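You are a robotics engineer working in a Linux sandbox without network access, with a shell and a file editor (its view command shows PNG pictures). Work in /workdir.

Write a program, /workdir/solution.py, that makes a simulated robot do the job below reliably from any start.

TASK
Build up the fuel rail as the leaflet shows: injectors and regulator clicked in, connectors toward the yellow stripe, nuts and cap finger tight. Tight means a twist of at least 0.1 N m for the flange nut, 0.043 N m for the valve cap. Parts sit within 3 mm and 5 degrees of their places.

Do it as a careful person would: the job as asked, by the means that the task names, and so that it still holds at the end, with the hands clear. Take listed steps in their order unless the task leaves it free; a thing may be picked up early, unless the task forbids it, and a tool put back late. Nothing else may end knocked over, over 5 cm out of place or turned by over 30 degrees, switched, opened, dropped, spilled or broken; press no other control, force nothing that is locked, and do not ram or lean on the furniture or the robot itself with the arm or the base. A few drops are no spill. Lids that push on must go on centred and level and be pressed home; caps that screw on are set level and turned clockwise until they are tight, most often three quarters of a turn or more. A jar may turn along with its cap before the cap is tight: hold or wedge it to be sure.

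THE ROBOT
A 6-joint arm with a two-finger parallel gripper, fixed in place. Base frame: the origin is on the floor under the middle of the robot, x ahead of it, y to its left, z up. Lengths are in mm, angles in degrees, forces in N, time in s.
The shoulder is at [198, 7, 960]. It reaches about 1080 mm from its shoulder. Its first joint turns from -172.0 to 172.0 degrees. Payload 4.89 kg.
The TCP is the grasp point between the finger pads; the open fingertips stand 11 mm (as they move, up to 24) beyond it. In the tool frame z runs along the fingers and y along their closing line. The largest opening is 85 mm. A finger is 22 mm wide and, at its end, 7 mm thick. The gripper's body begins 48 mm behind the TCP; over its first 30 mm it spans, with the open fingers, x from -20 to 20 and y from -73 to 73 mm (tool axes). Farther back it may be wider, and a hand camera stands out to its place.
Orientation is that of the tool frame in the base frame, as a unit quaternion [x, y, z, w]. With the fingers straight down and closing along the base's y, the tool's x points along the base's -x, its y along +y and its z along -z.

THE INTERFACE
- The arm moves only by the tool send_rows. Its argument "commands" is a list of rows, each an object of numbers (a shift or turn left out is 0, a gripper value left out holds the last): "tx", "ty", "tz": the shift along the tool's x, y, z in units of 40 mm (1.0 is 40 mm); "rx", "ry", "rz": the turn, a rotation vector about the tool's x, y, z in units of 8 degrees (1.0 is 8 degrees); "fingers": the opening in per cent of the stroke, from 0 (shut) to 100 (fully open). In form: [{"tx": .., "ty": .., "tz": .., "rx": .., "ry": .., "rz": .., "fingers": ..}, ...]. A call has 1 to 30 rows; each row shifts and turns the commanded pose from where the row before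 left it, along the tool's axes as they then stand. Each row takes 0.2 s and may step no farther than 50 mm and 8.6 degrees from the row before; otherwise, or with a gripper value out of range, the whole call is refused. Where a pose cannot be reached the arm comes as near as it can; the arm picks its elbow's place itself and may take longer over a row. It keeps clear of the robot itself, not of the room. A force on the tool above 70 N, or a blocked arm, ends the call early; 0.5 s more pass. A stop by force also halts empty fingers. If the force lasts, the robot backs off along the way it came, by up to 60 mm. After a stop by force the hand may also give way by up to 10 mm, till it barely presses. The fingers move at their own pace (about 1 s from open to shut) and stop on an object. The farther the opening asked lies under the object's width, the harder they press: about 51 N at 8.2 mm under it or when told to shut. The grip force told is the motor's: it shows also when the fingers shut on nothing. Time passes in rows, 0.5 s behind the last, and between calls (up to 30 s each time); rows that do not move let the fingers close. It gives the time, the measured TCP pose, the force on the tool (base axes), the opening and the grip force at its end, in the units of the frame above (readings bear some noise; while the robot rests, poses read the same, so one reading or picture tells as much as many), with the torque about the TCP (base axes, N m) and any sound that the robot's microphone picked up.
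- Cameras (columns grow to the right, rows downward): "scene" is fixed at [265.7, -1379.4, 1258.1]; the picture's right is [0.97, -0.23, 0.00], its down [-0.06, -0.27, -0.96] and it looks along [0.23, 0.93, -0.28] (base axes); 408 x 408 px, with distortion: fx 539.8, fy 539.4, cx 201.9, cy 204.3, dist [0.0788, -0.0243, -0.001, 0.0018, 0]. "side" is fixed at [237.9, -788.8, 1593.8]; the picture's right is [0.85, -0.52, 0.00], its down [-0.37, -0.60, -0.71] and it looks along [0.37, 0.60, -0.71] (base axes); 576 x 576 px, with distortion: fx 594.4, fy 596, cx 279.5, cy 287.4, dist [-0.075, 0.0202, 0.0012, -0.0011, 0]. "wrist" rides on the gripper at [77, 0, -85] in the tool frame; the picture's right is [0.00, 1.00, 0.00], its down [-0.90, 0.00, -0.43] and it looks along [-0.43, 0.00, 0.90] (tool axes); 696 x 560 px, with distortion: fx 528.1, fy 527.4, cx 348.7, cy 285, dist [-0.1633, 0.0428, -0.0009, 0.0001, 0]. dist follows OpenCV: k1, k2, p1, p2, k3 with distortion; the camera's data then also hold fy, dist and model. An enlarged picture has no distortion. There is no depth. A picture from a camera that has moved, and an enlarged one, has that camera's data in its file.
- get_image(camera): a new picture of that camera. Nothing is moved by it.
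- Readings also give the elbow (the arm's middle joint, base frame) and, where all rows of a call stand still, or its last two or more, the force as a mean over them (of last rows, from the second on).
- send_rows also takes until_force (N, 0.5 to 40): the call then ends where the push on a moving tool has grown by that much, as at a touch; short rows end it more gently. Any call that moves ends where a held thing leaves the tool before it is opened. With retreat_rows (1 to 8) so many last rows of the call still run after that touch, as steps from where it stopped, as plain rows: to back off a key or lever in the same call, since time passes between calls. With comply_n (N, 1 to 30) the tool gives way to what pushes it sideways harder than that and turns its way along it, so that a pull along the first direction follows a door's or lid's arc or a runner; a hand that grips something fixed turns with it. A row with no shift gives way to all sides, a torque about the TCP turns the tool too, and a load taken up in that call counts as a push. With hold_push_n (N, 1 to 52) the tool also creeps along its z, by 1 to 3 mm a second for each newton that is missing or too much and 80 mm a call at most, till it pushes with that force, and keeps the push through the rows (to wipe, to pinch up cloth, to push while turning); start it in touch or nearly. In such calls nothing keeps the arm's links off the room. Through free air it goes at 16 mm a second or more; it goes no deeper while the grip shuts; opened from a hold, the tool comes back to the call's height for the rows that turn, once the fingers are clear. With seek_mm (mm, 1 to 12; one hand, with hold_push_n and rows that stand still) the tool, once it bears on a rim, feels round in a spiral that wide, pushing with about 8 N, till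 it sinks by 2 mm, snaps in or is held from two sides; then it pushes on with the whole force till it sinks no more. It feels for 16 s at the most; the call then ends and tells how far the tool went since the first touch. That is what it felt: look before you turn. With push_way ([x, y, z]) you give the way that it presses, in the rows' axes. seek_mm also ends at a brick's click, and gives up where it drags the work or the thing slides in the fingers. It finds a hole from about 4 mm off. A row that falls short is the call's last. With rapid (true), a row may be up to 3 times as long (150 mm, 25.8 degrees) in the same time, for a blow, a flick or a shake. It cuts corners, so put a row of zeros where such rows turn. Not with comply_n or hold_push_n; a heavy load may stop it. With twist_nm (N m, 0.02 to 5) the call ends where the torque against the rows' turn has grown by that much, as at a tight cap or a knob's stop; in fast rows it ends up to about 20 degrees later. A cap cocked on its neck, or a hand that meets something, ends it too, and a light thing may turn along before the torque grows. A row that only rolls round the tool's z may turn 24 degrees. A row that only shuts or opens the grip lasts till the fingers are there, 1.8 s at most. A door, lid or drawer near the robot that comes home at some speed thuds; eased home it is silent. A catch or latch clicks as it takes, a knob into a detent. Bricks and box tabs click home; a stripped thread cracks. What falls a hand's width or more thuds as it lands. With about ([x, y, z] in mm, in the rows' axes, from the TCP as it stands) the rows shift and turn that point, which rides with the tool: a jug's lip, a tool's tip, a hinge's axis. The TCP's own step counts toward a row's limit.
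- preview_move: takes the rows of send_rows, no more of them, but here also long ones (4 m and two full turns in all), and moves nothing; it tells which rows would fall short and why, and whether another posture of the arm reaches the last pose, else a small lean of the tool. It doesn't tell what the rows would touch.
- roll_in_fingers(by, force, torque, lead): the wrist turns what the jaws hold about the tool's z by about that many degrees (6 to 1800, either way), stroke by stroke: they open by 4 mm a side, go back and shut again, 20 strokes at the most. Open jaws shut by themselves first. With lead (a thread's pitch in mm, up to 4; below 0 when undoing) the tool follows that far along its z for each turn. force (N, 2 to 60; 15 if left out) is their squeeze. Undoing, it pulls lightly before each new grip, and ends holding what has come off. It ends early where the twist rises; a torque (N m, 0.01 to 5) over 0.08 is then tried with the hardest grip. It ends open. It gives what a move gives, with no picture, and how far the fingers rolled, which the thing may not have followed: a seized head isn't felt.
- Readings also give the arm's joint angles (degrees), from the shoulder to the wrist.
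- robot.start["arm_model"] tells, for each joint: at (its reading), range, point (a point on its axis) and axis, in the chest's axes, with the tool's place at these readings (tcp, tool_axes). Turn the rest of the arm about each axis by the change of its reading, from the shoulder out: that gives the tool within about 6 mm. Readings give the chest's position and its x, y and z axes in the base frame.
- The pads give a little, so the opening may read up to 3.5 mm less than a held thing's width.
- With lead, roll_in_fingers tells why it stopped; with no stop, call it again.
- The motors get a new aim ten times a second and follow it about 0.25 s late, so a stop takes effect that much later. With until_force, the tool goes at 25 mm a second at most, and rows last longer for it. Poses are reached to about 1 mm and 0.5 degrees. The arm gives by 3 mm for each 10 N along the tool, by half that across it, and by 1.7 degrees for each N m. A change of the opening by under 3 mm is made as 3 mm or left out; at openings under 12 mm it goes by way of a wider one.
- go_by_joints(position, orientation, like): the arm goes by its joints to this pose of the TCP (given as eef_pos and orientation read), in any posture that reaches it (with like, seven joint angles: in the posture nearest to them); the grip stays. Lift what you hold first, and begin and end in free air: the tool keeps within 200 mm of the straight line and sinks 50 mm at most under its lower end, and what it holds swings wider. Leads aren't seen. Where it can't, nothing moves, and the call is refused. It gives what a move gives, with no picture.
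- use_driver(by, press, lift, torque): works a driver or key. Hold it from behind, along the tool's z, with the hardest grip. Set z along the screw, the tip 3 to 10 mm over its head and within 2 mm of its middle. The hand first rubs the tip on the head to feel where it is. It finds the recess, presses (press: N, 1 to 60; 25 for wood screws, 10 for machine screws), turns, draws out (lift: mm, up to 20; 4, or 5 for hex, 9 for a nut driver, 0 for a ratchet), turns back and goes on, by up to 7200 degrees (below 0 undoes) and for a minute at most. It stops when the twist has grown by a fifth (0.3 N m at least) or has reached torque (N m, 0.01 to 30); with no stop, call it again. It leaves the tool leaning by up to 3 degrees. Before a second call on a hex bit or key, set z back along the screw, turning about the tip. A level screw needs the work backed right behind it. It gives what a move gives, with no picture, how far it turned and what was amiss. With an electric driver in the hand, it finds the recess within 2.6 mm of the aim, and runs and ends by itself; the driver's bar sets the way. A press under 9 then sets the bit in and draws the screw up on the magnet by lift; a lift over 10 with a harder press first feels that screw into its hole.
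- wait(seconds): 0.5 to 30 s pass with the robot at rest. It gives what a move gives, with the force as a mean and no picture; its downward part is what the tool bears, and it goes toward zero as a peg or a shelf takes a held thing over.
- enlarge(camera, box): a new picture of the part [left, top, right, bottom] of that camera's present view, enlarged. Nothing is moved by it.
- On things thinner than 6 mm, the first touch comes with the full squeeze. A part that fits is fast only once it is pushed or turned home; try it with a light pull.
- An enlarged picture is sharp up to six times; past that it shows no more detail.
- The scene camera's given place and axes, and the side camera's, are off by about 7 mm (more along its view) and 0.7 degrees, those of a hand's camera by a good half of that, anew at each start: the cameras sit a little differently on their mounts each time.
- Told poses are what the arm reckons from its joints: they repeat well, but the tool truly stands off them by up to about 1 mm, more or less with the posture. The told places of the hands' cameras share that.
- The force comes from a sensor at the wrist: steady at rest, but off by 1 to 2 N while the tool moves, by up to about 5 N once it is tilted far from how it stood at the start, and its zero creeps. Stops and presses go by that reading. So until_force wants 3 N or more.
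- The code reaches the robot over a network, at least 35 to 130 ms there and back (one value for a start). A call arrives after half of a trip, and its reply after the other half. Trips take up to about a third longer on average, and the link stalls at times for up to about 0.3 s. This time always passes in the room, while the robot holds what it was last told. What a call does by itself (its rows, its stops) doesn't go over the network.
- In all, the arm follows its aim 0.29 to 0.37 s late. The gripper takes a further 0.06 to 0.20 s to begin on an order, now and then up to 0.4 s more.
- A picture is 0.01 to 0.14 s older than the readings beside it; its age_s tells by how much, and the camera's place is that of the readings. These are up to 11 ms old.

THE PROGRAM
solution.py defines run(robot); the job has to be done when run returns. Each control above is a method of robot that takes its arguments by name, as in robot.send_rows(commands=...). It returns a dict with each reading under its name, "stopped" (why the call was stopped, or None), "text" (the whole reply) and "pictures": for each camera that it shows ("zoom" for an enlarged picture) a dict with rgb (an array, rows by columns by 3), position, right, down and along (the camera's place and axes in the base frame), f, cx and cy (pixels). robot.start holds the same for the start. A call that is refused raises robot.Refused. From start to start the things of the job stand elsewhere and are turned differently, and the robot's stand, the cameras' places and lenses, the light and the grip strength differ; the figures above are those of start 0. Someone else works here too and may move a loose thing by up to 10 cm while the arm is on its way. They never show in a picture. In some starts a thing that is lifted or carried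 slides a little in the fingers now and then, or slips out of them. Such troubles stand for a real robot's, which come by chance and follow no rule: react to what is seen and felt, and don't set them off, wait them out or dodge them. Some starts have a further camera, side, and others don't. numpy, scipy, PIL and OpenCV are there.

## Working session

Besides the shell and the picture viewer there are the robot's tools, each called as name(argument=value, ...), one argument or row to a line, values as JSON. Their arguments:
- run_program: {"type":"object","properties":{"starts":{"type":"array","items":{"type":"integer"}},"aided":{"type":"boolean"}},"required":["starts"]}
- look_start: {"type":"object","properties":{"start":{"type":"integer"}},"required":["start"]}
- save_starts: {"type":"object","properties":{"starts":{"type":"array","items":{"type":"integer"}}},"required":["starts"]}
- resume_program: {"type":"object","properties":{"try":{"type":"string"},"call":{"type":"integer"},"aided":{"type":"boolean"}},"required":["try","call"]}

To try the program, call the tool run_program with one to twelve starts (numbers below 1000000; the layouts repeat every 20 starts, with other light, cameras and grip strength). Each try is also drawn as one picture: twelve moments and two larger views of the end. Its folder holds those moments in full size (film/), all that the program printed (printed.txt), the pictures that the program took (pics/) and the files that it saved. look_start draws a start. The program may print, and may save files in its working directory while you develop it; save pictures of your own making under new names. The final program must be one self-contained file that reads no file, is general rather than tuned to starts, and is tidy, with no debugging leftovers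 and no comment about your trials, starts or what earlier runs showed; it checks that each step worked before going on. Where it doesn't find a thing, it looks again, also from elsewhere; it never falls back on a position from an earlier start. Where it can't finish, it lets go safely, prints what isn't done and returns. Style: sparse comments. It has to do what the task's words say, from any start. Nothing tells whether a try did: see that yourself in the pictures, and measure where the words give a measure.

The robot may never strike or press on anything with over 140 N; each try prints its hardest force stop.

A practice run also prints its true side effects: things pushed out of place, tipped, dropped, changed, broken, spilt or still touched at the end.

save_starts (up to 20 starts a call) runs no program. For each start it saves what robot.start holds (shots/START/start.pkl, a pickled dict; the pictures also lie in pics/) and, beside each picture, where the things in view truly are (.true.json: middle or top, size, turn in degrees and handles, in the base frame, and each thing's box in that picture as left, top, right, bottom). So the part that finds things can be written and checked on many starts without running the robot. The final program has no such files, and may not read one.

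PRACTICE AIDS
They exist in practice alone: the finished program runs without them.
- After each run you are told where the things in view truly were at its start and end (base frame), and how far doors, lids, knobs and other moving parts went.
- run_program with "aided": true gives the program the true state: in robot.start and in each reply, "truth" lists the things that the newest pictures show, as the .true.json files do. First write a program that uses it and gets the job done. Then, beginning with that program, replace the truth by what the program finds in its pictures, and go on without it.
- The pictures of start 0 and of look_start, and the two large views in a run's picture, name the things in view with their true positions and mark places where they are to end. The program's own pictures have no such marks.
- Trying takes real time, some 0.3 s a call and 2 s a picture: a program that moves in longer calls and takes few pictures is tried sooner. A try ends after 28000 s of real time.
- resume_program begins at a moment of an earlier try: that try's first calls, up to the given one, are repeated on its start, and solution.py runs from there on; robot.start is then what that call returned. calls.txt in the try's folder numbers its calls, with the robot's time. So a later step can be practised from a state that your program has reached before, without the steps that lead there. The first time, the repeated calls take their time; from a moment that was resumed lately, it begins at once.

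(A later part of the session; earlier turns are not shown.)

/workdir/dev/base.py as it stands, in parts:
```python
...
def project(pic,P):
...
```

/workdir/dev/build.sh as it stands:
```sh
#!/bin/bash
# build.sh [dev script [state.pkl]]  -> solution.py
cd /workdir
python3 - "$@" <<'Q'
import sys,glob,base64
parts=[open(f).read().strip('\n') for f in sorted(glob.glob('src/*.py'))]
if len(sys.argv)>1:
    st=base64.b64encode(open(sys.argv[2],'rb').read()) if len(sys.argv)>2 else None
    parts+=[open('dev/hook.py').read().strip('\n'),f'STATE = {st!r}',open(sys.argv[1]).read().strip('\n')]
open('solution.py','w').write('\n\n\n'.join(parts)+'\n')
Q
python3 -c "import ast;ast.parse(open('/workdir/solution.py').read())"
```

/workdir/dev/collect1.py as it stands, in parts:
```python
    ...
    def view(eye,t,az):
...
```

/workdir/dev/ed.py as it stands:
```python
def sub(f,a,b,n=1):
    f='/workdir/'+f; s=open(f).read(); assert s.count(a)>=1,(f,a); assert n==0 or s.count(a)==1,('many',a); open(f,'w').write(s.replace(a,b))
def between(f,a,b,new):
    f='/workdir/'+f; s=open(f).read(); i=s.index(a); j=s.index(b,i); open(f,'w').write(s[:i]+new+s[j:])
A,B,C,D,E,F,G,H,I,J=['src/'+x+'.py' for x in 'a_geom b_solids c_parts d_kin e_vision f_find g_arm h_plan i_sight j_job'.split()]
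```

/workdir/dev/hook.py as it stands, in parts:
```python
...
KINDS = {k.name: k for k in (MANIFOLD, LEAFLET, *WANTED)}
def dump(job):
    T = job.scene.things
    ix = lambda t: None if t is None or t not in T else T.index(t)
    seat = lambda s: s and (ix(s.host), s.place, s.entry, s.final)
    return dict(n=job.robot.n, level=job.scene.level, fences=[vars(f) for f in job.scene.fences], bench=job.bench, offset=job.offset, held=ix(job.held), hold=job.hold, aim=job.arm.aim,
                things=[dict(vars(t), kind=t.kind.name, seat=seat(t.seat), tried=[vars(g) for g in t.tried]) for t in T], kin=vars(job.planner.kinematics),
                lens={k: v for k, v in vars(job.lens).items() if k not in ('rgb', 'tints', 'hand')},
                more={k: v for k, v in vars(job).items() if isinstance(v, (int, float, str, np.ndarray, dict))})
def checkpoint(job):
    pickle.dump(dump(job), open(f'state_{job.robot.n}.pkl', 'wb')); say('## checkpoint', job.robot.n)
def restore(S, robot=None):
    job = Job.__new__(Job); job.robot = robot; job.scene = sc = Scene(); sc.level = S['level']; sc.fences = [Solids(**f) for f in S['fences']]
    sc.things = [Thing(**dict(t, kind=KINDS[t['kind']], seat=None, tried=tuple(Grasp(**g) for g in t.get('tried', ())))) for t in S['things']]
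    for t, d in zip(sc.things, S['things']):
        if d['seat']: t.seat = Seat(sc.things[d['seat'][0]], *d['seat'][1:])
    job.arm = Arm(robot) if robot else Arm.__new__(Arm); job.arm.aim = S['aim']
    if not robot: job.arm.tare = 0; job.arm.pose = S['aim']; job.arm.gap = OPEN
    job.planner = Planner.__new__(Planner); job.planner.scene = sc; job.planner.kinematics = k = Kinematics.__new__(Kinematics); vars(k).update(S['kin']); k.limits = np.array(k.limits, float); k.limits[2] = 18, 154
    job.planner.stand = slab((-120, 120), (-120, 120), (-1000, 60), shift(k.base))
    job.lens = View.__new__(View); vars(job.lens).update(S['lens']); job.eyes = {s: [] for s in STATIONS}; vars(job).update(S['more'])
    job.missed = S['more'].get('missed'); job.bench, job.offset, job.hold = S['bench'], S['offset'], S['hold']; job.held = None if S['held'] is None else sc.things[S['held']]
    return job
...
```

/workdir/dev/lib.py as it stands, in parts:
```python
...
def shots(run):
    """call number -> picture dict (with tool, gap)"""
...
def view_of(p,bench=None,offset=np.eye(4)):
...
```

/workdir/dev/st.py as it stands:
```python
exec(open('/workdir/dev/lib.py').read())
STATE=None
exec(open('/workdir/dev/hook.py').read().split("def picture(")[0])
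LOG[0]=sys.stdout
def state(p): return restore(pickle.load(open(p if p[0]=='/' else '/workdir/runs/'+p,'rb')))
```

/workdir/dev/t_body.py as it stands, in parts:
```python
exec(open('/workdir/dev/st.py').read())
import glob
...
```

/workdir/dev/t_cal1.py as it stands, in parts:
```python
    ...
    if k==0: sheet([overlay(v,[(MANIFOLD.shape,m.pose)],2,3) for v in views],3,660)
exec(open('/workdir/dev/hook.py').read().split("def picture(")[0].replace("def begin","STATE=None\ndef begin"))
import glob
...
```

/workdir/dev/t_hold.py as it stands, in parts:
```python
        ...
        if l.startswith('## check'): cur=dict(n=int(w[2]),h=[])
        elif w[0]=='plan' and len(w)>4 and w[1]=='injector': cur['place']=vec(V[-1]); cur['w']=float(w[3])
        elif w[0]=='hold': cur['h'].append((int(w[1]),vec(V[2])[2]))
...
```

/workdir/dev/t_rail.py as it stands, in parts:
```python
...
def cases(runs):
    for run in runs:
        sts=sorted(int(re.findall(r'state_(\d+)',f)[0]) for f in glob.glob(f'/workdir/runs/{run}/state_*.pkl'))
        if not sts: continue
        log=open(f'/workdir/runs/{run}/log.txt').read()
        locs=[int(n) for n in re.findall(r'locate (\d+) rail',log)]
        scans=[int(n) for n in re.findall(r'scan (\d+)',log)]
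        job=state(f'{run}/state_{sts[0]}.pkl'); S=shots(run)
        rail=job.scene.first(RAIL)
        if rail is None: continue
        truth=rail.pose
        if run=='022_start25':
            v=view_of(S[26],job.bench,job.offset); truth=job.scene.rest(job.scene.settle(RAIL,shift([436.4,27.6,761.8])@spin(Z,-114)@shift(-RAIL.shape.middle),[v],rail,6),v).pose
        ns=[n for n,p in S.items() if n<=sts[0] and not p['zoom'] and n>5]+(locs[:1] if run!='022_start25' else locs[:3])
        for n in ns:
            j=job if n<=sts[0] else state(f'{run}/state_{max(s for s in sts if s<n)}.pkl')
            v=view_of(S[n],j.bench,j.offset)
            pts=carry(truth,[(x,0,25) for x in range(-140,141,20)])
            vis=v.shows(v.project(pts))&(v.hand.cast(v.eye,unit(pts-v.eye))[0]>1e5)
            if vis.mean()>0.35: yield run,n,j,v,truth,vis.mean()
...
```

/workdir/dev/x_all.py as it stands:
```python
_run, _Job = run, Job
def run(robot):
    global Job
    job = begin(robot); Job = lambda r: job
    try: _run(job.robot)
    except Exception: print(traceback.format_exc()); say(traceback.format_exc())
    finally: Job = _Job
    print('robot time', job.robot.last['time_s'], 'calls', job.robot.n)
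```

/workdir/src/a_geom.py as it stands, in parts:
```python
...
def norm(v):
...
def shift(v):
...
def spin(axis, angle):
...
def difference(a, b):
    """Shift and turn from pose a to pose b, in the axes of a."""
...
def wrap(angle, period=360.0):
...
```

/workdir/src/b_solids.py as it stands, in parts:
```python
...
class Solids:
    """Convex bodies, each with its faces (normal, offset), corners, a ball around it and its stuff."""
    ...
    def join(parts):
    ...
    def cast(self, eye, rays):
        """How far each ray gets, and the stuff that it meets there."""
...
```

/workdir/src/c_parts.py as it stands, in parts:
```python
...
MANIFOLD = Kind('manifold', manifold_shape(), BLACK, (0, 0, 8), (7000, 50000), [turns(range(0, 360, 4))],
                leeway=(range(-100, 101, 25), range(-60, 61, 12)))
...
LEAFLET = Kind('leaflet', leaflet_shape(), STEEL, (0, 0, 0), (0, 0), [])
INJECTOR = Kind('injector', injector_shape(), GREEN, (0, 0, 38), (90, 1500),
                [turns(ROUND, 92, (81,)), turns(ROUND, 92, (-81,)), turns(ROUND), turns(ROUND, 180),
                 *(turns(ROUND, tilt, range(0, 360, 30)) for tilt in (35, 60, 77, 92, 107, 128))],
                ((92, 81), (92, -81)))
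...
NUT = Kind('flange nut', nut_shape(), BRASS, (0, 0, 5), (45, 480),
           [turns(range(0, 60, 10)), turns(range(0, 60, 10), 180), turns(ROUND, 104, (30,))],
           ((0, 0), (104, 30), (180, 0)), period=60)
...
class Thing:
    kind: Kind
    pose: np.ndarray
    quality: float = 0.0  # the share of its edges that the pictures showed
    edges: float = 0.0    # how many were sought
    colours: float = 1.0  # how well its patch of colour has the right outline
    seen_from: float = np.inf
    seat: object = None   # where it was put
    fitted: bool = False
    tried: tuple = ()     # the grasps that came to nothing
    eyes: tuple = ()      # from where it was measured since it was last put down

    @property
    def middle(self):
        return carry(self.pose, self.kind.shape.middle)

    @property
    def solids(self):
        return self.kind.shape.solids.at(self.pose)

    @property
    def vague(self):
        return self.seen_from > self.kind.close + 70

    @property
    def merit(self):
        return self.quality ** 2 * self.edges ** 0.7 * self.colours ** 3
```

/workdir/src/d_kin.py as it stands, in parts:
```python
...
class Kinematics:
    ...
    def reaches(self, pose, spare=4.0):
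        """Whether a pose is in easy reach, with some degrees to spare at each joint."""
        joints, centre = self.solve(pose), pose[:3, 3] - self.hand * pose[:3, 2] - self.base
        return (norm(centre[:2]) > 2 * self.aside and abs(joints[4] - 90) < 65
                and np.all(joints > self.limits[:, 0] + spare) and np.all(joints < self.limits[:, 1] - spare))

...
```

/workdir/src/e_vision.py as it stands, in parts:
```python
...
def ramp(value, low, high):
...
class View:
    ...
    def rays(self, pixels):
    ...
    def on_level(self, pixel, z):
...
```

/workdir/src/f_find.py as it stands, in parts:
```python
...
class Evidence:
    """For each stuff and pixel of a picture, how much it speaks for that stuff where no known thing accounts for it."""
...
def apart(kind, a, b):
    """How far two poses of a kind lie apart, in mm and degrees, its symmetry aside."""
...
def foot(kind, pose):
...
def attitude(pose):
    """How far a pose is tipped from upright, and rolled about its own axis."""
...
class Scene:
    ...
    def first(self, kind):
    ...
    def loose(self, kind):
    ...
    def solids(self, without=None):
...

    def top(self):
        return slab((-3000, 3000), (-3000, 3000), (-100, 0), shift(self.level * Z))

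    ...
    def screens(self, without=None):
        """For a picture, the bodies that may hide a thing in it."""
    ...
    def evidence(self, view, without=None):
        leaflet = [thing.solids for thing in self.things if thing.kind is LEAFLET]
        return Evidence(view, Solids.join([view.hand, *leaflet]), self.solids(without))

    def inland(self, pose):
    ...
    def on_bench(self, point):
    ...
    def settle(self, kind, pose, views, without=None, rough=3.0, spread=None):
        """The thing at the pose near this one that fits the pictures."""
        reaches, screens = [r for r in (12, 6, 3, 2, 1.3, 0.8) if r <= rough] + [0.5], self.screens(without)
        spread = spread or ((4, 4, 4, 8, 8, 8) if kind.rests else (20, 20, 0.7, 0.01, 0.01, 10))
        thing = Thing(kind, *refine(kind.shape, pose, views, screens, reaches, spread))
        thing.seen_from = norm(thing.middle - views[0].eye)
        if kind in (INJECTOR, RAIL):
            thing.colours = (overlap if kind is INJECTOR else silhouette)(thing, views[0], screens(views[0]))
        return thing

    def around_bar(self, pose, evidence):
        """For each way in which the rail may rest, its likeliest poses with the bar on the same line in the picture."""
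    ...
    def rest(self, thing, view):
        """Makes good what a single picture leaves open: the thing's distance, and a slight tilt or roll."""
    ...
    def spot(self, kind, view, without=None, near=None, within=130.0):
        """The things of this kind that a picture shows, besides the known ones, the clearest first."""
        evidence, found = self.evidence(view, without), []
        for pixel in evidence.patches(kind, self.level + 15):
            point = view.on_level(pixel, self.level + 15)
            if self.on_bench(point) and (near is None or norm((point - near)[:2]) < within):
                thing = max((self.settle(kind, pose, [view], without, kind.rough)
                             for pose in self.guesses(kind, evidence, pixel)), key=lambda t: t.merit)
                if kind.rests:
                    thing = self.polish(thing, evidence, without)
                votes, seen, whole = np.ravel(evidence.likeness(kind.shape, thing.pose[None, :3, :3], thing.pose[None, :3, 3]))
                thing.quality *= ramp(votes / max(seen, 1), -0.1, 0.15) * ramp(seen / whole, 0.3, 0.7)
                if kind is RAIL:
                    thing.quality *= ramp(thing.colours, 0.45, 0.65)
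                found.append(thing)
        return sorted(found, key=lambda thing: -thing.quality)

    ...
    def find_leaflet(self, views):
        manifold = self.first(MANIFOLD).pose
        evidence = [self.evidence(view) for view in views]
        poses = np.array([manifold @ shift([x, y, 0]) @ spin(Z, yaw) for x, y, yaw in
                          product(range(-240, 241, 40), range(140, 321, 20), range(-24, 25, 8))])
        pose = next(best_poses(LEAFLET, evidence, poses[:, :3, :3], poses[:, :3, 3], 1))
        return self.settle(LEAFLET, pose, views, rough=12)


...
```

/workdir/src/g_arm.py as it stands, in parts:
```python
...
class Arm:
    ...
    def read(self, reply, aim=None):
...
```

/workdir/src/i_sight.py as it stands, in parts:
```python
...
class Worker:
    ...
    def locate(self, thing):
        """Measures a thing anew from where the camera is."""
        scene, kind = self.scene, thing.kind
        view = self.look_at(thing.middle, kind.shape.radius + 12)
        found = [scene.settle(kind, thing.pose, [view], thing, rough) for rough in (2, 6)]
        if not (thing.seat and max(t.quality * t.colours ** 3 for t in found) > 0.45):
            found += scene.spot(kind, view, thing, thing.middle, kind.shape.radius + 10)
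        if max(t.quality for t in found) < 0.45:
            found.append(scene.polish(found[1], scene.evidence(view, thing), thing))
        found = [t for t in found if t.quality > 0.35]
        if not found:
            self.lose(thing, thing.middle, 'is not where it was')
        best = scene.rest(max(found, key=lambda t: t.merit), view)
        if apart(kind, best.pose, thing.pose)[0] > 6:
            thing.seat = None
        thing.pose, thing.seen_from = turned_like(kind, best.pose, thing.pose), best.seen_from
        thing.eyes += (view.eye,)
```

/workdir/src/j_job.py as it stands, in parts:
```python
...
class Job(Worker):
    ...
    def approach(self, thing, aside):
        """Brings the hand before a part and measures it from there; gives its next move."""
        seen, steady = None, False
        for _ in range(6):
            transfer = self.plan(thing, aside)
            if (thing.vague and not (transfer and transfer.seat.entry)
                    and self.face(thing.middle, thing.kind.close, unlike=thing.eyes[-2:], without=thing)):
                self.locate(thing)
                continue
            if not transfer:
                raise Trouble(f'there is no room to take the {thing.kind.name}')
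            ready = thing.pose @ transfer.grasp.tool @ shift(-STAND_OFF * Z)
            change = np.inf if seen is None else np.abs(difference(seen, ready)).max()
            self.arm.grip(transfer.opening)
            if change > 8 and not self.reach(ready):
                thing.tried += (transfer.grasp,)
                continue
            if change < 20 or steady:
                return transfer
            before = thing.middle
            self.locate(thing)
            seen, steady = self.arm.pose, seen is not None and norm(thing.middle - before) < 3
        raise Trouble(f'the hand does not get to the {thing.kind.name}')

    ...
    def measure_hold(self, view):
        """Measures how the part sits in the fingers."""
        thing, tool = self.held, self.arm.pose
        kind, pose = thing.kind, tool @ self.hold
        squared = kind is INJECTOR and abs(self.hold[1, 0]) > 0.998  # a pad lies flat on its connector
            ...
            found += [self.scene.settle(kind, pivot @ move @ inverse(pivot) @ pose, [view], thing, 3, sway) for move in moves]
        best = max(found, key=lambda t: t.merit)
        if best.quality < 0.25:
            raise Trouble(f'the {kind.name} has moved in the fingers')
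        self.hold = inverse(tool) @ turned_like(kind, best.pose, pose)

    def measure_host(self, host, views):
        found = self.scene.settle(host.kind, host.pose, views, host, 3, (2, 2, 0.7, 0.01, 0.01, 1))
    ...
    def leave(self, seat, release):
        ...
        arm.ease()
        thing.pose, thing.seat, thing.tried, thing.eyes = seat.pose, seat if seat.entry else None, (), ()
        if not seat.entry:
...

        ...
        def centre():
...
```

View /tmp/a.png

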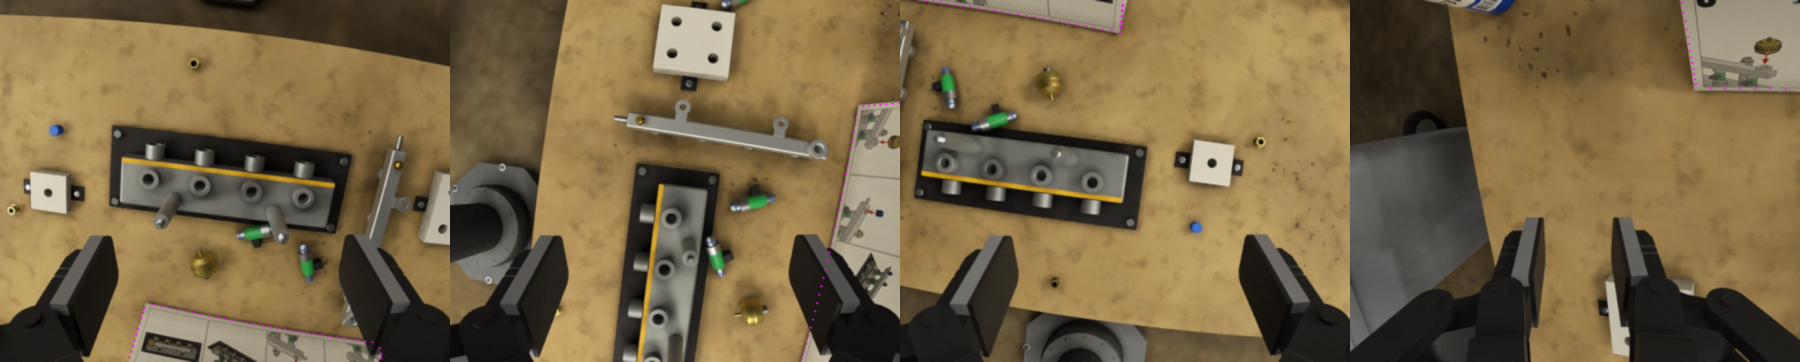

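```bash
cd /workdir && grep -n "eyes" src/*.py dev/hook.py | cut -c1-170; python3 - <<'E'
exec(open('dev/ed.py').read())
sub(D,"""        return (norm(centre[:2]) > 2 * self.aside and abs(joints[4] - 90) < 65
""","""        sweep = np.interp(joints[1], (25, 45, 55), (104, 114, 121))  # the robot's body bars the way further round
        return (norm(centre[:2]) > 2 * self.aside and abs(joints[4] - 90) < 65 and abs(joints[0]) < sweep - spare / 2
""")
sub(F,"""            thing.colours = (overlap if kind is INJECTOR else silhouette)(thing, views[0], screens(views[0]))
""","""            thing.colours = (overlap if kind is INJECTOR else silhouette)(thing, views[0], screens(views[0]))
        if kind is INJECTOR:  # its connector cannot lie inside the bench
            thing.quality *= 1 - ramp((self.level - foot(kind, thing.pose)) / thing.seen_from, 0.025, 0.1)
""")
sub(F,"""        leaflet = [thing.solids for thing in self.things if thing.kind is LEAFLET]
        return Evidence(view, Solids.join([view.hand, *leaflet]), self.solids(without))
""","""        return Evidence(view, Solids.join([view.hand, self.leaflet()]), self.solids(without))
""")
sub(F,"""    def top(self):
""","""    def leaflet(self):
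        return Solids.join([thing.solids for thing in self.things if thing.kind is LEAFLET])

    def top(self):
""")
sub(F,"""            point = view.on_level(pixel, self.level + 15)
            if self.on_bench(point) and (near is None""","""            point = view.on_level(pixel, self.level + 15)
            printed = self.leaflet().cast(view.eye, view.rays(pixel)[None])[0][0] < norm(point - view.eye)
            if self.on_bench(point) and not printed and (near is None""")
sub(F,"""        return self.settle(LEAFLET, pose, views, rough=12)
""","""        return max((self.settle(LEAFLET, pose @ shift(y * Y) @ spin(Z, yaw), views, rough=12)
                    for y, yaw in product((0, -10, 10), (0, -4, 4))), key=lambda thing: thing.merit)
""")
sub(C,"""    eyes: tuple = ()      # from where it was measured since it was last put down
""","""    views: tuple = ()     # the last pictures in which it was measured since it was put down
""")
sub(I,"""        best = scene.rest(max(found, key=lambda t: t.merit), view)
""","""        best = max(found, key=lambda t: t.merit)
        same = [t for t in found if np.all(np.less(apart(kind, t.pose, thing.pose), (4, 20)))]
        if thing.views and same and best not in same:  # an earlier picture helps to tell two likely poses apart
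            best = max(best, *same, key=lambda t: t.merit * scene.settle(kind, t.pose, thing.views[-1:], thing, kind.rough).merit)
        best = scene.rest(best, view)
""")
sub(I,"""        thing.eyes += (view.eye,)
""","""        thing.views = (*thing.views[-1:], view)
""")
sub(J,"unlike=thing.eyes[-2:]","unlike=[view.eye for view in thing.views]")
sub(J,"thing.pose, thing.seat, thing.tried, thing.eyes = seat.pose","thing.pose, thing.seat, thing.tried, thing.views = seat.pose")
sub('dev/hook.py',"dict(vars(t), kind=t.kind.name, seat=seat(t.seat),","dict(vars(t), views=(), kind=t.kind.name, seat=seat(t.seat),")
sub('dev/hook.py',"sc.things = [Thing(**dict(t, kind=","sc.things = [Thing(**dict({k: v for k, v in t.items() if k != 'eyes'}, kind=")
E
grep -n "def cast" -A25 src/b_solids.py | head -40; ls dev/*.py | tr '\n' ' '
```

```text
src/c_parts.py:239:    eyes: tuple = ()      # from where it was measured since it was last put down
src/i_sight.py:18:        self.eyes = {station: [] for station in STATIONS}
src/i_sight.py:114:        scene, manifold, eyes = self.scene, self.scene.first(MANIFOLD).pose, self.eyes.get(station, [])
src/i_sight.py:115:        if self.face(carry(manifold, [*station[:2], 0]), station[2], unlike=eyes[-3:],
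src/i_sight.py:117:            eyes.append((self.arm.pose @ MOUNT)[:3, 3])
src/i_sight.py:163:        thing.eyes += (view.eye,)
src/j_job.py:94:                    and self.face(thing.middle, thing.kind.close, unlike=thing.eyes[-2:], without=thing)):
src/j_job.py:199:        thing.pose, thing.seat, thing.tried, thing.eyes = seat.pose, seat if seat.entry else None, (), ()
src/j_job.py:270:        kind, eyes = thing.kind, []
src/j_job.py:278:            eyes.append(view.eye)
src/j_job.py:279:            self.face(thing.middle, 150 + 1.5 * kind.shape.radius, unlike=eyes, without=thing)
dev/hook.py:46:    job.lens = View.__new__(View); vars(job.lens).update(S['lens']); job.eyes = {s: [] for s in STATIONS}; vars(job).update(S['more'])
32:    def cast(self, eye, rays):
33-        """How far each ray gets, and the stuff that it meets there."""
34-        centres = self.balls[:, :3] - eye
35-        aside = (centres ** 2).sum(1) - (rays @ centres.T) ** 2
36-        ray, body = np.nonzero(aside < self.balls[:, 3] ** 2)
37-        faces = self.faces[body]
38-        rate = np.einsum('nfk,nk->nf', faces[..., :3], rays[ray])
39-        rate[np.abs(rate) < 1e-9] = 1e-9
40-        t = (faces[..., 3] - faces[..., :3] @ eye) / rate
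41-        enter, leave = np.where(rate < 0, t, -1e9).max(1), np.where(rate > 0, t, 1e9).min(1)
42-        order = np.flatnonzero((enter < leave) & (enter > 0))
43-        order = order[np.argsort(-enter[order])]
44-        depth, stuff = np.full(len(rays), np.inf), np.full(len(rays), NOTHING)
45-        depth[ray[order]], stuff[ray[order]] = enter[order], self.stuff[body[order]]
46-        return depth, stuff
47-
48-    def clearance(self, points, radius=0.0, far=15.0):
49-        """The least gap between the bodies and balls around some points, up to far."""
50-        low, high = self.corners.min(1) - far - radius, self.corners.max(1) + far + radius
51-        least = far
52-        for body in np.flatnonzero(np.all((low < points.max(0)) & (high > points.min(0)), axis=1)):
53-            close = points[np.all((points > low[body]) & (points < high[body]), axis=1)]
54-            gaps = (close @ self.faces[body, :, :3].T - self.faces[body, :, 3]).max(1)
55-            least = min(least, np.min(gaps, initial=np.inf) - radius)
56-        return float(least)
57-
dev/base.py dev/collect1.py dev/collect2.py dev/data.py dev/dims.py dev/dims2.py dev/ed.py dev/hook.py dev/lib.py dev/mont.py dev/st.py dev/sum.py dev/t_body.py dev/t_cal.py dev/t_cal1.py dev/t_chain.py dev/t_hold.py dev/t_rail.py dev/t_recall.py dev/t_roll.py dev/t_route.py dev/t_zoom.py dev/why.py dev/x_all.py dev/x_drop.py dev/x_exp.py dev/x_one.py dev/x_probe.py dev/x_survey.py 
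```

```bash
cd /workdir && cat > dev/t_loc.py <<'E'
"""replays the locate calls of moves in which a logged locate jumped"""
exec(open('/workdir/dev/st.py').read())
import glob,re
def vec(s): return np.array(s.replace(',',' ').split(),float)
for run in sorted(os.path.basename(r) for p in sys.argv[1:] for r in glob.glob('/workdir/runs/'+p)):
    S=None
    for block in open(f'/workdir/runs/{run}/log.txt').read().split('## checkpoint ')[1:]:
        n0=int(block.split()[0]); L=re.findall(r'locate (\d+) (.*?) q ([\d.]+) moved \[(.*?)\] \[(.*?)\]',block)
        if ' scan ' in block or not any(norm(vec(l[4])[:2 if l[1]!='injector' else 3])>25 for l in L) or L[0][1]=='rail': continue
        S=S or shots(run); j=state(f'{run}/state_{n0}.pkl'); out=[]; thing=None
        for n,name,q,mv,tn in L:
            v=view_of(S[int(n)],j.bench,j.offset); j.look_at=lambda *a: v
            thing=thing or min(j.scene.loose(KINDS[name]),key=lambda t: norm(v.project(t.middle)-v.size/2)); old=thing.pose
            try: j.locate(thing)
            except Trouble: out.append('lost'); break
            out.append('%s: was %.0f now %.0f (%.0f/%.0f)'%(n,norm(vec(tn)),apart(thing.kind,old,thing.pose)[1],*(wrap(a,360) for a in attitude(thing.pose))))
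        print(run,n0,name,*out,sep=' | ',flush=True)
E
(OMP_NUM_THREADS=1 timeout 560 python3 dev/t_loc.py '024*' > /tmp/c1.txt 2>&1 &  OMP_NUM_THREADS=1 timeout 560 python3 dev/t_loc.py '025*' > /tmp/c2.txt 2>&1; wait); cat /tmp/c1.txt /tmp/c2.txt
```

```text
024_start28 | 194 | injector | 196: was 0 now 0 (92/81) | 199: was 68 now 0 (92/81) | 202: was 68 now 0 (92/81) | 205: was 0 now 0 (92/81)
024_start36 | 97 | injector | 100: was 64 now 64 (92/-81) | 103: was 0 now 0 (92/-81)
024_start36 | 136 | injector | 139: was 112 now 112 (90/82)
025_start0 | 162 | injector | 164: was 71 now 71 (92/81) | 166: was 0 now 0 (92/81)
025_start1 | 36 | injector | 39: was 71 now 71 (92/81) | 42: was 0 now 0 (92/81)
025_start1 | 161 | injector | 164: was 0 now 0 (92/81) | 167: was 0 now 0 (92/81) | 170: was 74 now 0 (92/81) | 173: was 74 now 0 (92/81) | 176: was 70 now 0 (92/81) | 179: was 59 now 11 (91/70)
025_start1 | 481 | valve cap | 483: was 0 now 0 (-180/-180) | 485: was 180 now 0 (-180/-180) | 487: was 180 now 0 (-180/-180) | 489: was 180 now 0 (-180/-180) | 491: was 180 now 0 (-180/-180) | 493: was 180 now 0 (-180/-180)
025_start1 | 493 | valve cap | 495: was 180 now 180 (-180/-180) | 497: was 180 now 0 (-180/-180) | 499: was 180 now 0 (-180/-180)
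025_start5 | 24 | injector | 27: was 45 now 0 (92/81) | 29: was 1 now 0 (92/81)
025_start5 | 149 | injector | 152: was 46 now 46 (92/81) | 154: was 0 now 0 (92/81)
```

```bash
cd /workdir && cat > /tmp/lf2.py <<'E'
exec(open('/workdir/dev/st.py').read())
import glob,re
for d in sorted(glob.glob('/workdir/runs/02[45]*')):
    run=os.path.basename(d); sts=sorted(int(re.findall(r'state_(\d+)',f)[0]) for f in glob.glob(d+'/state_*.pkl'))
    if not sts: continue
    j=state(f'{d}/state_{sts[0]}.pkl'); S=shots(run); L=j.scene.first(LEAFLET); j.scene.things=[j.scene.first(MANIFOLD)]
    t0=time.process_time(); N=j.scene.find_leaflet([view_of(S[n],j.bench,j.offset) for n in list(S)[1:4]])
    e=difference(L.pose,N.pose)
    if np.abs(e).max()>2 or N.quality<.45: print(run,'%.2f %.2f'%(L.quality,N.quality),e,'%.1fs'%(time.process_time()-t0))
j=state('025_start7/state_414.pkl'); S=shots('025_start7'); j.scene.things.remove(j.scene.loose(NUT)[0])
print([ [t.quality for t in j.scene.spot(NUT,view_of(S[n],j.bench,j.offset))] for n in [n for n in S if n<=414][-2:]])
E
OMP_NUM_THREADS=1 python3 /tmp/lf2.py; dev/build.sh dev/x_all.py
```

```text
024_start21 0.41 0.44 [ 0.37  0.85  0.01 -0.   -0.    0.37] 1.9s
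024_start31 0.80 0.87 [-8.39 -0.    0.01 -0.    0.   -0.  ] 2.2s
024_start32 0.43 0.44 [-1.42  0.   -0.    0.   -0.    0.01] 2.1s
024_start34 0.79 0.80 [-6.21  0.05  0.    0.    0.    0.02] 1.9s
024_start38 0.54 0.60 [ 0.23 -3.95 -0.02  0.   -0.   -0.25] 1.9s
025_start1 0.43 0.44 [ 0.02  0.87  0.   -0.   -0.    0.37] 2.0s
025_start25 0.33 0.46 [ 5.8  -2.12  0.02  0.    0.   -0.67] 2.2s
025_start27 0.86 0.87 [ 6.83  0.01  0.   -0.   -0.   -0.01] 2.0s
025_start3 0.42 0.44 [-0.81  0.01 -0.01 -0.    0.    0.  ] 2.1s
025_start5 0.17 0.54 [ 3.88 -8.3   0.07 -0.    0.    4.24] 2.0s
[[], []]
```

run_program(
  starts=[39,40,41,42,43,44,45,46,47,48,49,54],
)

```text
start 39: the program ran to its end; ended at 1140 s after 388 calls; force stops 0; side effects: none; picture: runs/028_start39/film.png
truly, at the start (base frame, mm): fuel rail middle [840.0, -6.0, 763.0], turned 95.0 degrees; green injector middle [750.0, 216.0, 749.0], turned 25.0 degrees; green injector middle [725.0, 376.0, 750.0], turned 130.0 degrees; green injector middle [707.0, 110.0, 753.0], turned 92.0 degrees; green injector middle [634.0, -18.0, 752.0], turned 165.0 degrees; flange nut middle [613.0, -424.0, 745.0], turned -91.0 degrees; flange nut middle [851.0, -258.0, 745.0], turned -23.0 degrees; pressure regulator middle [771.0, -265.0, 758.0], turned 105.0 degrees; valve cap middle [599.0, -173.0, 748.0], turned -136.0 degrees
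truly, at the end (base frame, mm): fuel rail middle [722.0, -60.0, 859.0], turned -90.0 degrees; green injector middle [703.0, 35.0, 812.0], turned -89.0 degrees; green injector middle [703.0, -105.0, 812.0], turned -88.0 degrees; green injector middle [703.0, -175.0, 812.0], turned -91.0 degrees; green injector middle [703.0, -35.0, 812.0], turned -89.0 degrees; flange nut middle [738.0, -140.0, 875.0], turned -76.0 degrees; flange nut middle [738.0, 0.0, 875.0], turned -13.0 degrees; pressure regulator middle [709.0, -195.0, 897.0], turned -136.0 degrees; valve cap middle [709.0, 55.0, 882.0], turned -107.0 degrees; leaflet middle [1043.0, -85.0, 873.0], turned -82.0 degrees
Setback: the flange nut is not where the fingers sought it.
Setback: the flange nut is not where it was.
The fuel rail is built up.
robot time 1139.7 calls 388

start 40: the program ran to its end; ended at 1186 s after 384 calls; force stops 0; side effects: none; picture: runs/028_start40/film.png
truly, at the start (base frame, mm): fuel rail middle [582.0, 101.0, 763.0], turned -11.0 degrees; green injector middle [664.0, 11.0, 753.0], turned 86.0 degrees; green injector middle [506.0, -239.0, 749.0], turned -16.0 degrees; green injector middle [812.0, 228.0, 749.0], turned 16.0 degrees; green injector middle [499.0, -116.0, 749.0], turned -40.0 degrees; flange nut middle [729.0, -249.0, 745.0], turned 107.0 degrees; flange nut middle [752.0, -479.0, 745.0], turned 52.0 degrees; pressure regulator middle [610.0, -405.0, 759.0], turned 149.0 degrees; valve cap middle [792.0, -400.0, 748.0], turned -31.0 degrees
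truly, at the end (base frame, mm): fuel rail middle [622.0, -160.0, 859.0], turned -90.0 degrees; green injector middle [603.0, -205.0, 812.0], turned -90.0 degrees; green injector middle [603.0, -135.0, 812.0], turned -90.0 degrees; green injector middle [603.0, -275.0, 812.0], turned -89.0 degrees; green injector middle [603.0, -65.0, 812.0], turned -89.0 degrees; flange nut middle [638.0, -240.0, 875.0], turned 74.0 degrees; flange nut middle [638.0, -100.0, 875.0], turned 46.0 degrees; pressure regulator middle [609.0, -295.0, 897.0], turned -120.0 degrees; valve cap middle [609.0, -45.0, 882.0], turned -32.0 degrees; leaflet middle [941.0, -82.0, 873.0], turned -83.0 degrees
The fuel rail is built up.
robot time 1186.0 calls 384

start 41: the program ran to its end; ended at 631 s after 268 calls; force stops 0; side effects: none; picture: runs/028_start41/film.png
truly, at the start (base frame, mm): fuel rail middle [728.0, 297.0, 763.0], turned 95.0 degrees; green injector middle [505.0, 216.0, 749.0], turned -135.0 degrees; green injector middle [742.0, 63.0, 749.0], turned -79.0 degrees; green injector middle [554.0, 420.0, 749.0], turned 81.0 degrees; green injector middle [464.0, 23.0, 749.0], turned 119.0 degrees; flange nut middle [518.0, -69.0, 745.0], turned 114.0 degrees; flange nut middle [438.0, -104.0, 745.0], turned 69.0 degrees; pressure regulator middle [765.0, -246.0, 758.0], turned 79.0 degrees; valve cap middle [726.0, -385.0, 748.0], turned 62.0 degrees
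truly, at the end (base frame, mm): fuel rail middle [728.0, 297.0, 763.0], turned 95.0 degrees; green injector middle [603.0, 15.0, 812.0], turned -89.0 degrees; green injector middle [603.0, -55.0, 812.0], turned -90.0 degrees; green injector middle [574.0, 320.0, 782.0], turned -100.0 degrees; green injector middle [603.0, 85.0, 812.0], turned -90.0 degrees; flange nut middle [518.0, -69.0, 745.0], turned 114.0 degrees; flange nut middle [438.0, -104.0, 745.0], turned 69.0 degrees; pressure regulator middle [765.0, -246.0, 758.0], turned 79.0 degrees; valve cap middle [726.0, -385.0, 748.0], turned 62.0 degrees; leaflet middle [936.0, 111.0, 873.0], turned -100.0 degrees
Setback: the injector is not in the fingers.
Setback: the hand does not get to the injector.
Setback: the hand does not get to the injector.
Setback: the hand does not get to the injector.
Setback: the hand does not get to the injector.
Setback: the hand does not get to the injector.
Setback: the hand does not get to the injector.
Setback: the hand does not get to the injector.
Setback: the hand does not get to the injector.
Setback: the hand does not get to the injector.
Stopped: the hand does not get to the injector.
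Could not stand back: there is no free way for the arm.
Not fitted: 1 x injector, 1 x rail, 2 x flange nut, 1 x regulator, 1 x valve cap
robot time 631.0 calls 268

start 42: the program ran to its end; ended at 1330 s after 504 calls; force stops 0; side effects: none; picture: runs/028_start42/film.png
truly, at the start (base frame, mm): fuel rail middle [395.0, 161.0, 763.0], turned 106.0 degrees; green injector middle [654.0, 153.0, 749.0], turned 169.0 degrees; green injector middle [644.0, -26.0, 753.0], turned 8.0 degrees; green injector middle [695.0, 251.0, 749.0], turned 29.0 degrees; green injector middle [567.0, 117.0, 749.0], turned -156.0 degrees; flange nut middle [475.0, -349.0, 745.0], turned -14.0 degrees; flange nut middle [778.0, -371.0, 745.0], turned 159.0 degrees; pressure regulator middle [688.0, -283.0, 758.0], turned -7.0 degrees; valve cap middle [706.0, -531.0, 748.0], turned 4.0 degrees
truly, at the end (base frame, mm): fuel rail middle [572.0, -110.0, 859.0], turned -90.0 degrees; green injector middle [553.0, -15.0, 812.0], turned -91.0 degrees; green injector middle [553.0, -155.0, 812.0], turned -90.0 degrees; green injector middle [553.0, -225.0, 812.0], turned -90.0 degrees; green injector middle [553.0, -85.0, 812.0], turned -91.0 degrees; flange nut middle [588.0, -190.0, 875.0], turned -17.0 degrees; flange nut middle [588.0, -50.0, 875.0], turned 163.0 degrees; pressure regulator middle [615.0, -379.0, 779.0], turned -153.0 degrees; valve cap middle [706.0, -531.0, 748.0], turned 4.0 degrees; silicone can middle [970.0, 400.0, 847.0], turned -111.0 degrees; leaflet middle [894.0, -118.0, 873.0], turned -78.0 degrees
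Setback: the injector is not in the fingers.
Setback: the regulator is not in the fingers.
Setback: the regulator is not in the fingers.
Setback: the regulator is not where it was.
Setback: no loose regulator is to be seen.
Setback: no loose regulator is to be seen.
Setback: no loose regulator is to be seen.
Setback: no loose regulator is to be seen.
Setback: no loose regulator is to be seen.
Setback: no loose regulator is to be seen.
Stopped: no loose regulator is to be seen.
Not fitted: 1 x regulator, 1 x valve cap
robot time 1330.2 calls 504

start 43: the program ran to its end; ended at 1188 s after 382 calls; force stops 0; side effects: none; picture: runs/028_start43/film.png
truly, at the start (base frame, mm): fuel rail middle [558.0, -255.0, 763.0], turned -37.0 degrees; green injector middle [590.0, -68.0, 749.0], turned -36.0 degrees; green injector middle [563.0, -422.0, 749.0], turned 77.0 degrees; green injector middle [706.0, -116.0, 750.0], turned 58.0 degrees; green injector middle [504.0, -525.0, 749.0], turned 149.0 degrees; flange nut middle [43.0, -713.0, 745.0], turned -18.0 degrees; flange nut middle [142.0, -654.0, 745.0], turned 34.0 degrees; pressure regulator middle [368.0, -346.0, 759.0], turned 138.0 degrees; valve cap middle [317.0, -398.0, 748.0], turned 30.0 degrees; leaflet middle [588.0, -683.0, 873.0], turned -137.0 degrees
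truly, at the end (base frame, mm): fuel rail middle [433.0, -447.0, 859.0], turned -135.0 degrees; green injector middle [487.0, -366.0, 812.0], turned -135.0 degrees; green injector middle [437.0, -416.0, 812.0], turned -135.0 degrees; green injector middle [338.0, -515.0, 812.0], turned -136.0 degrees; green injector middle [388.0, -465.0, 812.0], turned -136.0 degrees; flange nut middle [387.0, -515.0, 875.0], turned -15.0 degrees; flange nut middle [486.0, -416.0, 875.0], turned 59.0 degrees; pressure regulator middle [328.0, -533.0, 897.0], turned 30.0 degrees; valve cap middle [505.0, -356.0, 882.0], turned 55.0 degrees; leaflet middle [588.0, -683.0, 873.0], turned -137.0 degrees
The fuel rail is built up.
robot time 1188.0 calls 382

start 44: the program ran to its end; ended at 1221 s after 419 calls; force stops 1, the hardest at 70 N; side effects: none; picture: runs/028_start44/film.png
truly, at the start (base frame, mm): fuel rail middle [741.0, 84.0, 763.0], turned -164.0 degrees; green injector middle [645.0, 201.0, 749.0], turned 66.0 degrees; green injector middle [677.0, 288.0, 749.0], turned 11.0 degrees; green injector middle [748.0, 348.0, 749.0], turned 107.0 degrees; green injector middle [974.0, 136.0, 749.0], turned -20.0 degrees; flange nut middle [590.0, -113.0, 745.0], turned -78.0 degrees; flange nut middle [679.0, -477.0, 745.0], turned 26.0 degrees; pressure regulator middle [600.0, -230.0, 758.0], turned -21.0 degrees; valve cap middle [932.0, -455.0, 748.0], turned -60.0 degrees
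truly, at the end (base frame, mm): fuel rail middle [772.0, -110.0, 859.0], turned -90.0 degrees; green injector middle [753.0, -15.0, 812.0], turned -89.0 degrees; green injector middle [753.0, -155.0, 812.0], turned -90.0 degrees; green injector middle [753.0, -225.0, 812.0], turned -90.0 degrees; green injector middle [753.0, -85.0, 812.0], turned -91.0 degrees; flange nut middle [788.0, -50.0, 875.0], turned -75.0 degrees; flange nut middle [788.0, -190.0, 875.0], turned 46.0 degrees; pressure regulator middle [759.0, -245.0, 897.0], turned -121.0 degrees; valve cap middle [759.0, 5.0, 882.0], turned 61.0 degrees
Setback: the rail is not in the fingers.
Setback: the flange nut is not in the fingers.
The fuel rail is built up.
robot time 1221.2 calls 419

start 45: the program ran to its end; ended at 1092 s after 350 calls; force stops 0; side effects: none; picture: runs/028_start45/film.png
truly, at the start (base frame, mm): fuel rail middle [439.0, 28.0, 763.0], turned -115.0 degrees; green injector middle [659.0, 353.0, 749.0], turned -10.0 degrees; green injector middle [671.0, 131.0, 749.0], turned 136.0 degrees; green injector middle [584.0, 58.0, 755.0], turned 90.0 degrees; green injector middle [632.0, 265.0, 749.0], turned 127.0 degrees; flange nut middle [533.0, -357.0, 745.0], turned 1.0 degrees; flange nut middle [712.0, -212.0, 745.0], turned -172.0 degrees; pressure regulator middle [694.0, -117.0, 758.0], turned -27.0 degrees; valve cap middle [508.0, -483.0, 748.0], turned -134.0 degrees
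truly, at the end (base frame, mm): fuel rail middle [572.0, -110.0, 859.0], turned -90.0 degrees; green injector middle [553.0, -225.0, 812.0], turned -91.0 degrees; green injector middle [553.0, -155.0, 812.0], turned -89.0 degrees; green injector middle [553.0, -85.0, 812.0], turned -89.0 degrees; green injector middle [553.0, -15.0, 812.0], turned -91.0 degrees; flange nut middle [588.0, -50.0, 875.0], turned 18.0 degrees; flange nut middle [588.0, -190.0, 875.0], turned 163.0 degrees; pressure regulator middle [559.0, -245.0, 897.0], turned -121.0 degrees; valve cap middle [559.0, 5.0, 882.0], turned -95.0 degrees
The fuel rail is built up.
robot time 1091.5 calls 350

start 46: the program ran to its end; ended at 679 s after 250 calls; force stops 0; side effects: none; picture: runs/028_start46/film.png
truly, at the start (base frame, mm): fuel rail middle [594.0, 272.0, 763.0], turned -1.0 degrees; green injector middle [692.0, 194.0, 749.0], turned -42.0 degrees; green injector middle [527.0, -94.0, 749.0], turned 153.0 degrees; green injector middle [625.0, 9.0, 756.0], turned 108.0 degrees; green injector middle [544.0, 22.0, 753.0], turned 137.0 degrees; flange nut middle [475.0, -177.0, 745.0], turned -69.0 degrees; flange nut middle [597.0, -520.0, 745.0], turned -46.0 degrees; pressure regulator middle [686.0, -325.0, 761.0], turned 9.0 degrees; valve cap middle [468.0, -491.0, 748.0], turned -179.0 degrees
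truly, at the end (base frame, mm): fuel rail middle [594.0, 272.0, 763.0], turned -1.0 degrees; green injector middle [603.0, -275.0, 812.0], turned -90.0 degrees; green injector middle [603.0, -205.0, 812.0], turned -91.0 degrees; green injector middle [603.0, -65.0, 812.0], turned -90.0 degrees; green injector middle [603.0, -135.0, 812.0], turned -91.0 degrees; flange nut middle [475.0, -177.0, 745.0], turned -69.0 degrees; flange nut middle [597.0, -520.0, 745.0], turned -46.0 degrees; pressure regulator middle [730.0, 70.0, 758.0], turned 0.0 degrees; valve cap middle [468.0, -491.0, 748.0], turned -179.0 degrees
Setback: there is no room to take the rail.
Setback: there is no room to take the rail.
Setback: there is no room to take the rail.
Setback: there is no room to take the rail.
Setback: there is no room to take the rail.
Setback: there is no room to take the rail.
Setback: there is no room to take the rail.
Setback: there is no room to take the rail.
Setback: there is no room to take the rail.
Stopped: there is no room to take the rail.
Not fitted: 1 x rail, 2 x flange nut, 1 x regulator, 1 x valve cap
robot time 678.5 calls 250

start 47: the program ran to its end; ended at 1255 s after 422 calls; force stops 0; side effects: none; picture: runs/028_start47/film.png
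truly, at the start (base frame, mm): fuel rail middle [715.0, 322.0, 763.0], turned -2.0 degrees; green injector middle [625.0, 574.0, 749.0], turned 85.0 degrees; green injector middle [772.0, 225.0, 749.0], turned 90.0 degrees; green injector middle [717.0, 535.0, 749.0], turned 104.0 degrees; green injector middle [736.0, 138.0, 754.0], turned -30.0 degrees; flange nut middle [501.0, 15.0, 745.0], turned -105.0 degrees; flange nut middle [752.0, -262.0, 745.0], turned -169.0 degrees; pressure regulator middle [793.0, 59.0, 758.0], turned -163.0 degrees; valve cap middle [614.0, -182.0, 748.0], turned -159.0 degrees
truly, at the end (base frame, mm): fuel rail middle [672.0, 90.0, 859.0], turned -90.0 degrees; green injector middle [653.0, -25.0, 812.0], turned -91.0 degrees; green injector middle [653.0, 115.0, 812.0], turned -90.0 degrees; green injector middle [653.0, 45.0, 812.0], turned -90.0 degrees; green injector middle [653.0, 185.0, 812.0], turned -90.0 degrees; flange nut middle [688.0, 10.0, 875.0], turned -105.0 degrees; flange nut middle [688.0, 150.0, 875.0], turned -179.0 degrees; pressure regulator middle [659.0, -45.0, 897.0], turned -105.0 degrees; valve cap middle [659.0, 205.0, 882.0], turned -109.0 degrees; leaflet middle [1001.0, 170.0, 873.0], turned -95.0 degrees
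The fuel rail is built up.
robot time 1255.4 calls 422

start 48: the program ran to its end; ended at 1136 s after 376 calls; force stops 0; side effects: none; picture: runs/028_start48/film.png
truly, at the start (base frame, mm): fuel rail middle [481.0, 32.0, 763.0], turned -79.0 degrees; green injector middle [612.0, 119.0, 752.0], turned 99.0 degrees; green injector middle [831.0, 281.0, 749.0], turned -81.0 degrees; green injector middle [731.0, 241.0, 749.0], turned 25.0 degrees; green injector middle [565.0, 371.0, 749.0], turned 58.0 degrees; flange nut middle [730.0, -128.0, 745.0], turned -102.0 degrees; flange nut middle [512.0, -437.0, 745.0], turned -128.0 degrees; pressure regulator middle [468.0, -212.0, 759.0], turned -7.0 degrees; valve cap middle [586.0, -323.0, 748.0], turned 109.0 degrees
truly, at the end (base frame, mm): fuel rail middle [622.0, -60.0, 859.0], turned -90.0 degrees; green injector middle [603.0, -35.0, 812.0], turned -90.0 degrees; green injector middle [603.0, -105.0, 812.0], turned -89.0 degrees; green injector middle [603.0, 35.0, 812.0], turned -89.0 degrees; green injector middle [603.0, -175.0, 812.0], turned -90.0 degrees; flange nut middle [638.0, -140.0, 875.0], turned -134.0 degrees; flange nut middle [638.0, 0.0, 875.0], turned -103.0 degrees; pressure regulator middle [609.0, -195.0, 897.0], turned 157.0 degrees; valve cap middle [609.0, 55.0, 882.0], turned 141.0 degrees; leaflet middle [926.0, -38.0, 873.0], turned -95.0 degrees
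Setback: the regulator is not in the fingers.
The fuel rail is built up.
robot time 1135.7 calls 376

start 49: the program ran to its end; ended at 1183 s after 361 calls; force stops 0; side effects: none; picture: runs/028_start49/film.png
truly, at the start (base frame, mm): fuel rail middle [689.0, 37.0, 763.0], turned 4.0 degrees; green injector middle [542.0, 335.0, 749.0], turned -172.0 degrees; green injector middle [885.0, 113.0, 749.0], turned 141.0 degrees; green injector middle [651.0, 286.0, 749.0], turned 80.0 degrees; green injector middle [596.0, 137.0, 749.0], turned -38.0 degrees; flange nut middle [616.0, -378.0, 745.0], turned 85.0 degrees; flange nut middle [538.0, -290.0, 745.0], turned -7.0 degrees; pressure regulator middle [679.0, -375.0, 758.0], turned 44.0 degrees; valve cap middle [576.0, -166.0, 748.0], turned 66.0 degrees
truly, at the end (base frame, mm): fuel rail middle [672.0, -160.0, 859.0], turned -90.0 degrees; green injector middle [653.0, -275.0, 812.0], turned -91.0 degrees; green injector middle [653.0, -135.0, 812.0], turned -90.0 degrees; green injector middle [653.0, -205.0, 812.0], turned -90.0 degrees; green injector middle [653.0, -65.0, 812.0], turned -88.0 degrees; flange nut middle [688.0, -100.0, 875.0], turned 108.0 degrees; flange nut middle [688.0, -240.0, 875.0], turned -15.0 degrees; pressure regulator middle [659.0, -295.0, 897.0], turned 29.0 degrees; valve cap middle [659.0, -45.0, 882.0], turned 96.0 degrees; leaflet middle [1001.0, -206.0, 873.0], turned -98.0 degrees
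Setback: the injector is not in the fingers.
The fuel rail is built up.
robot time 1183.2 calls 361

start 54: the program ran to its end; ended at 1158 s after 378 calls; force stops 0; side effects: none; picture: runs/028_start54/film.png
truly, at the start (base frame, mm): fuel rail middle [608.0, -471.0, 763.0], turned -127.0 degrees; green injector middle [604.0, -274.0, 749.0], turned -86.0 degrees; green injector middle [508.0, -178.0, 749.0], turned 73.0 degrees; green injector middle [336.0, -688.0, 749.0], turned 122.0 degrees; green injector middle [418.0, -485.0, 757.0], turned 15.0 degrees; flange nut middle [74.0, -594.0, 745.0], turned 178.0 degrees; flange nut middle [42.0, -757.0, 745.0], turned 34.0 degrees; pressure regulator middle [6.0, -804.0, 758.0], turned -171.0 degrees; valve cap middle [143.0, -589.0, 748.0], turned -21.0 degrees
truly, at the end (base frame, mm): fuel rail middle [291.0, -588.0, 859.0], turned -135.0 degrees; green injector middle [345.0, -508.0, 812.0], turned -134.0 degrees; green injector middle [246.0, -607.0, 812.0], turned -135.0 degrees; green injector middle [296.0, -557.0, 812.0], turned -135.0 degrees; green injector middle [197.0, -656.0, 812.0], turned -134.0 degrees; flange nut middle [246.0, -656.0, 875.0], turned 118.0 degrees; flange nut middle [345.0, -557.0, 875.0], turned 57.0 degrees; pressure regulator middle [187.0, -675.0, 897.0], turned -165.0 degrees; valve cap middle [364.0, -498.0, 882.0], turned -6.0 degrees; leaflet middle [479.0, -838.0, 873.0], turned -137.0 degrees
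The fuel rail is built up.
robot time 1158.1 calls 378
```

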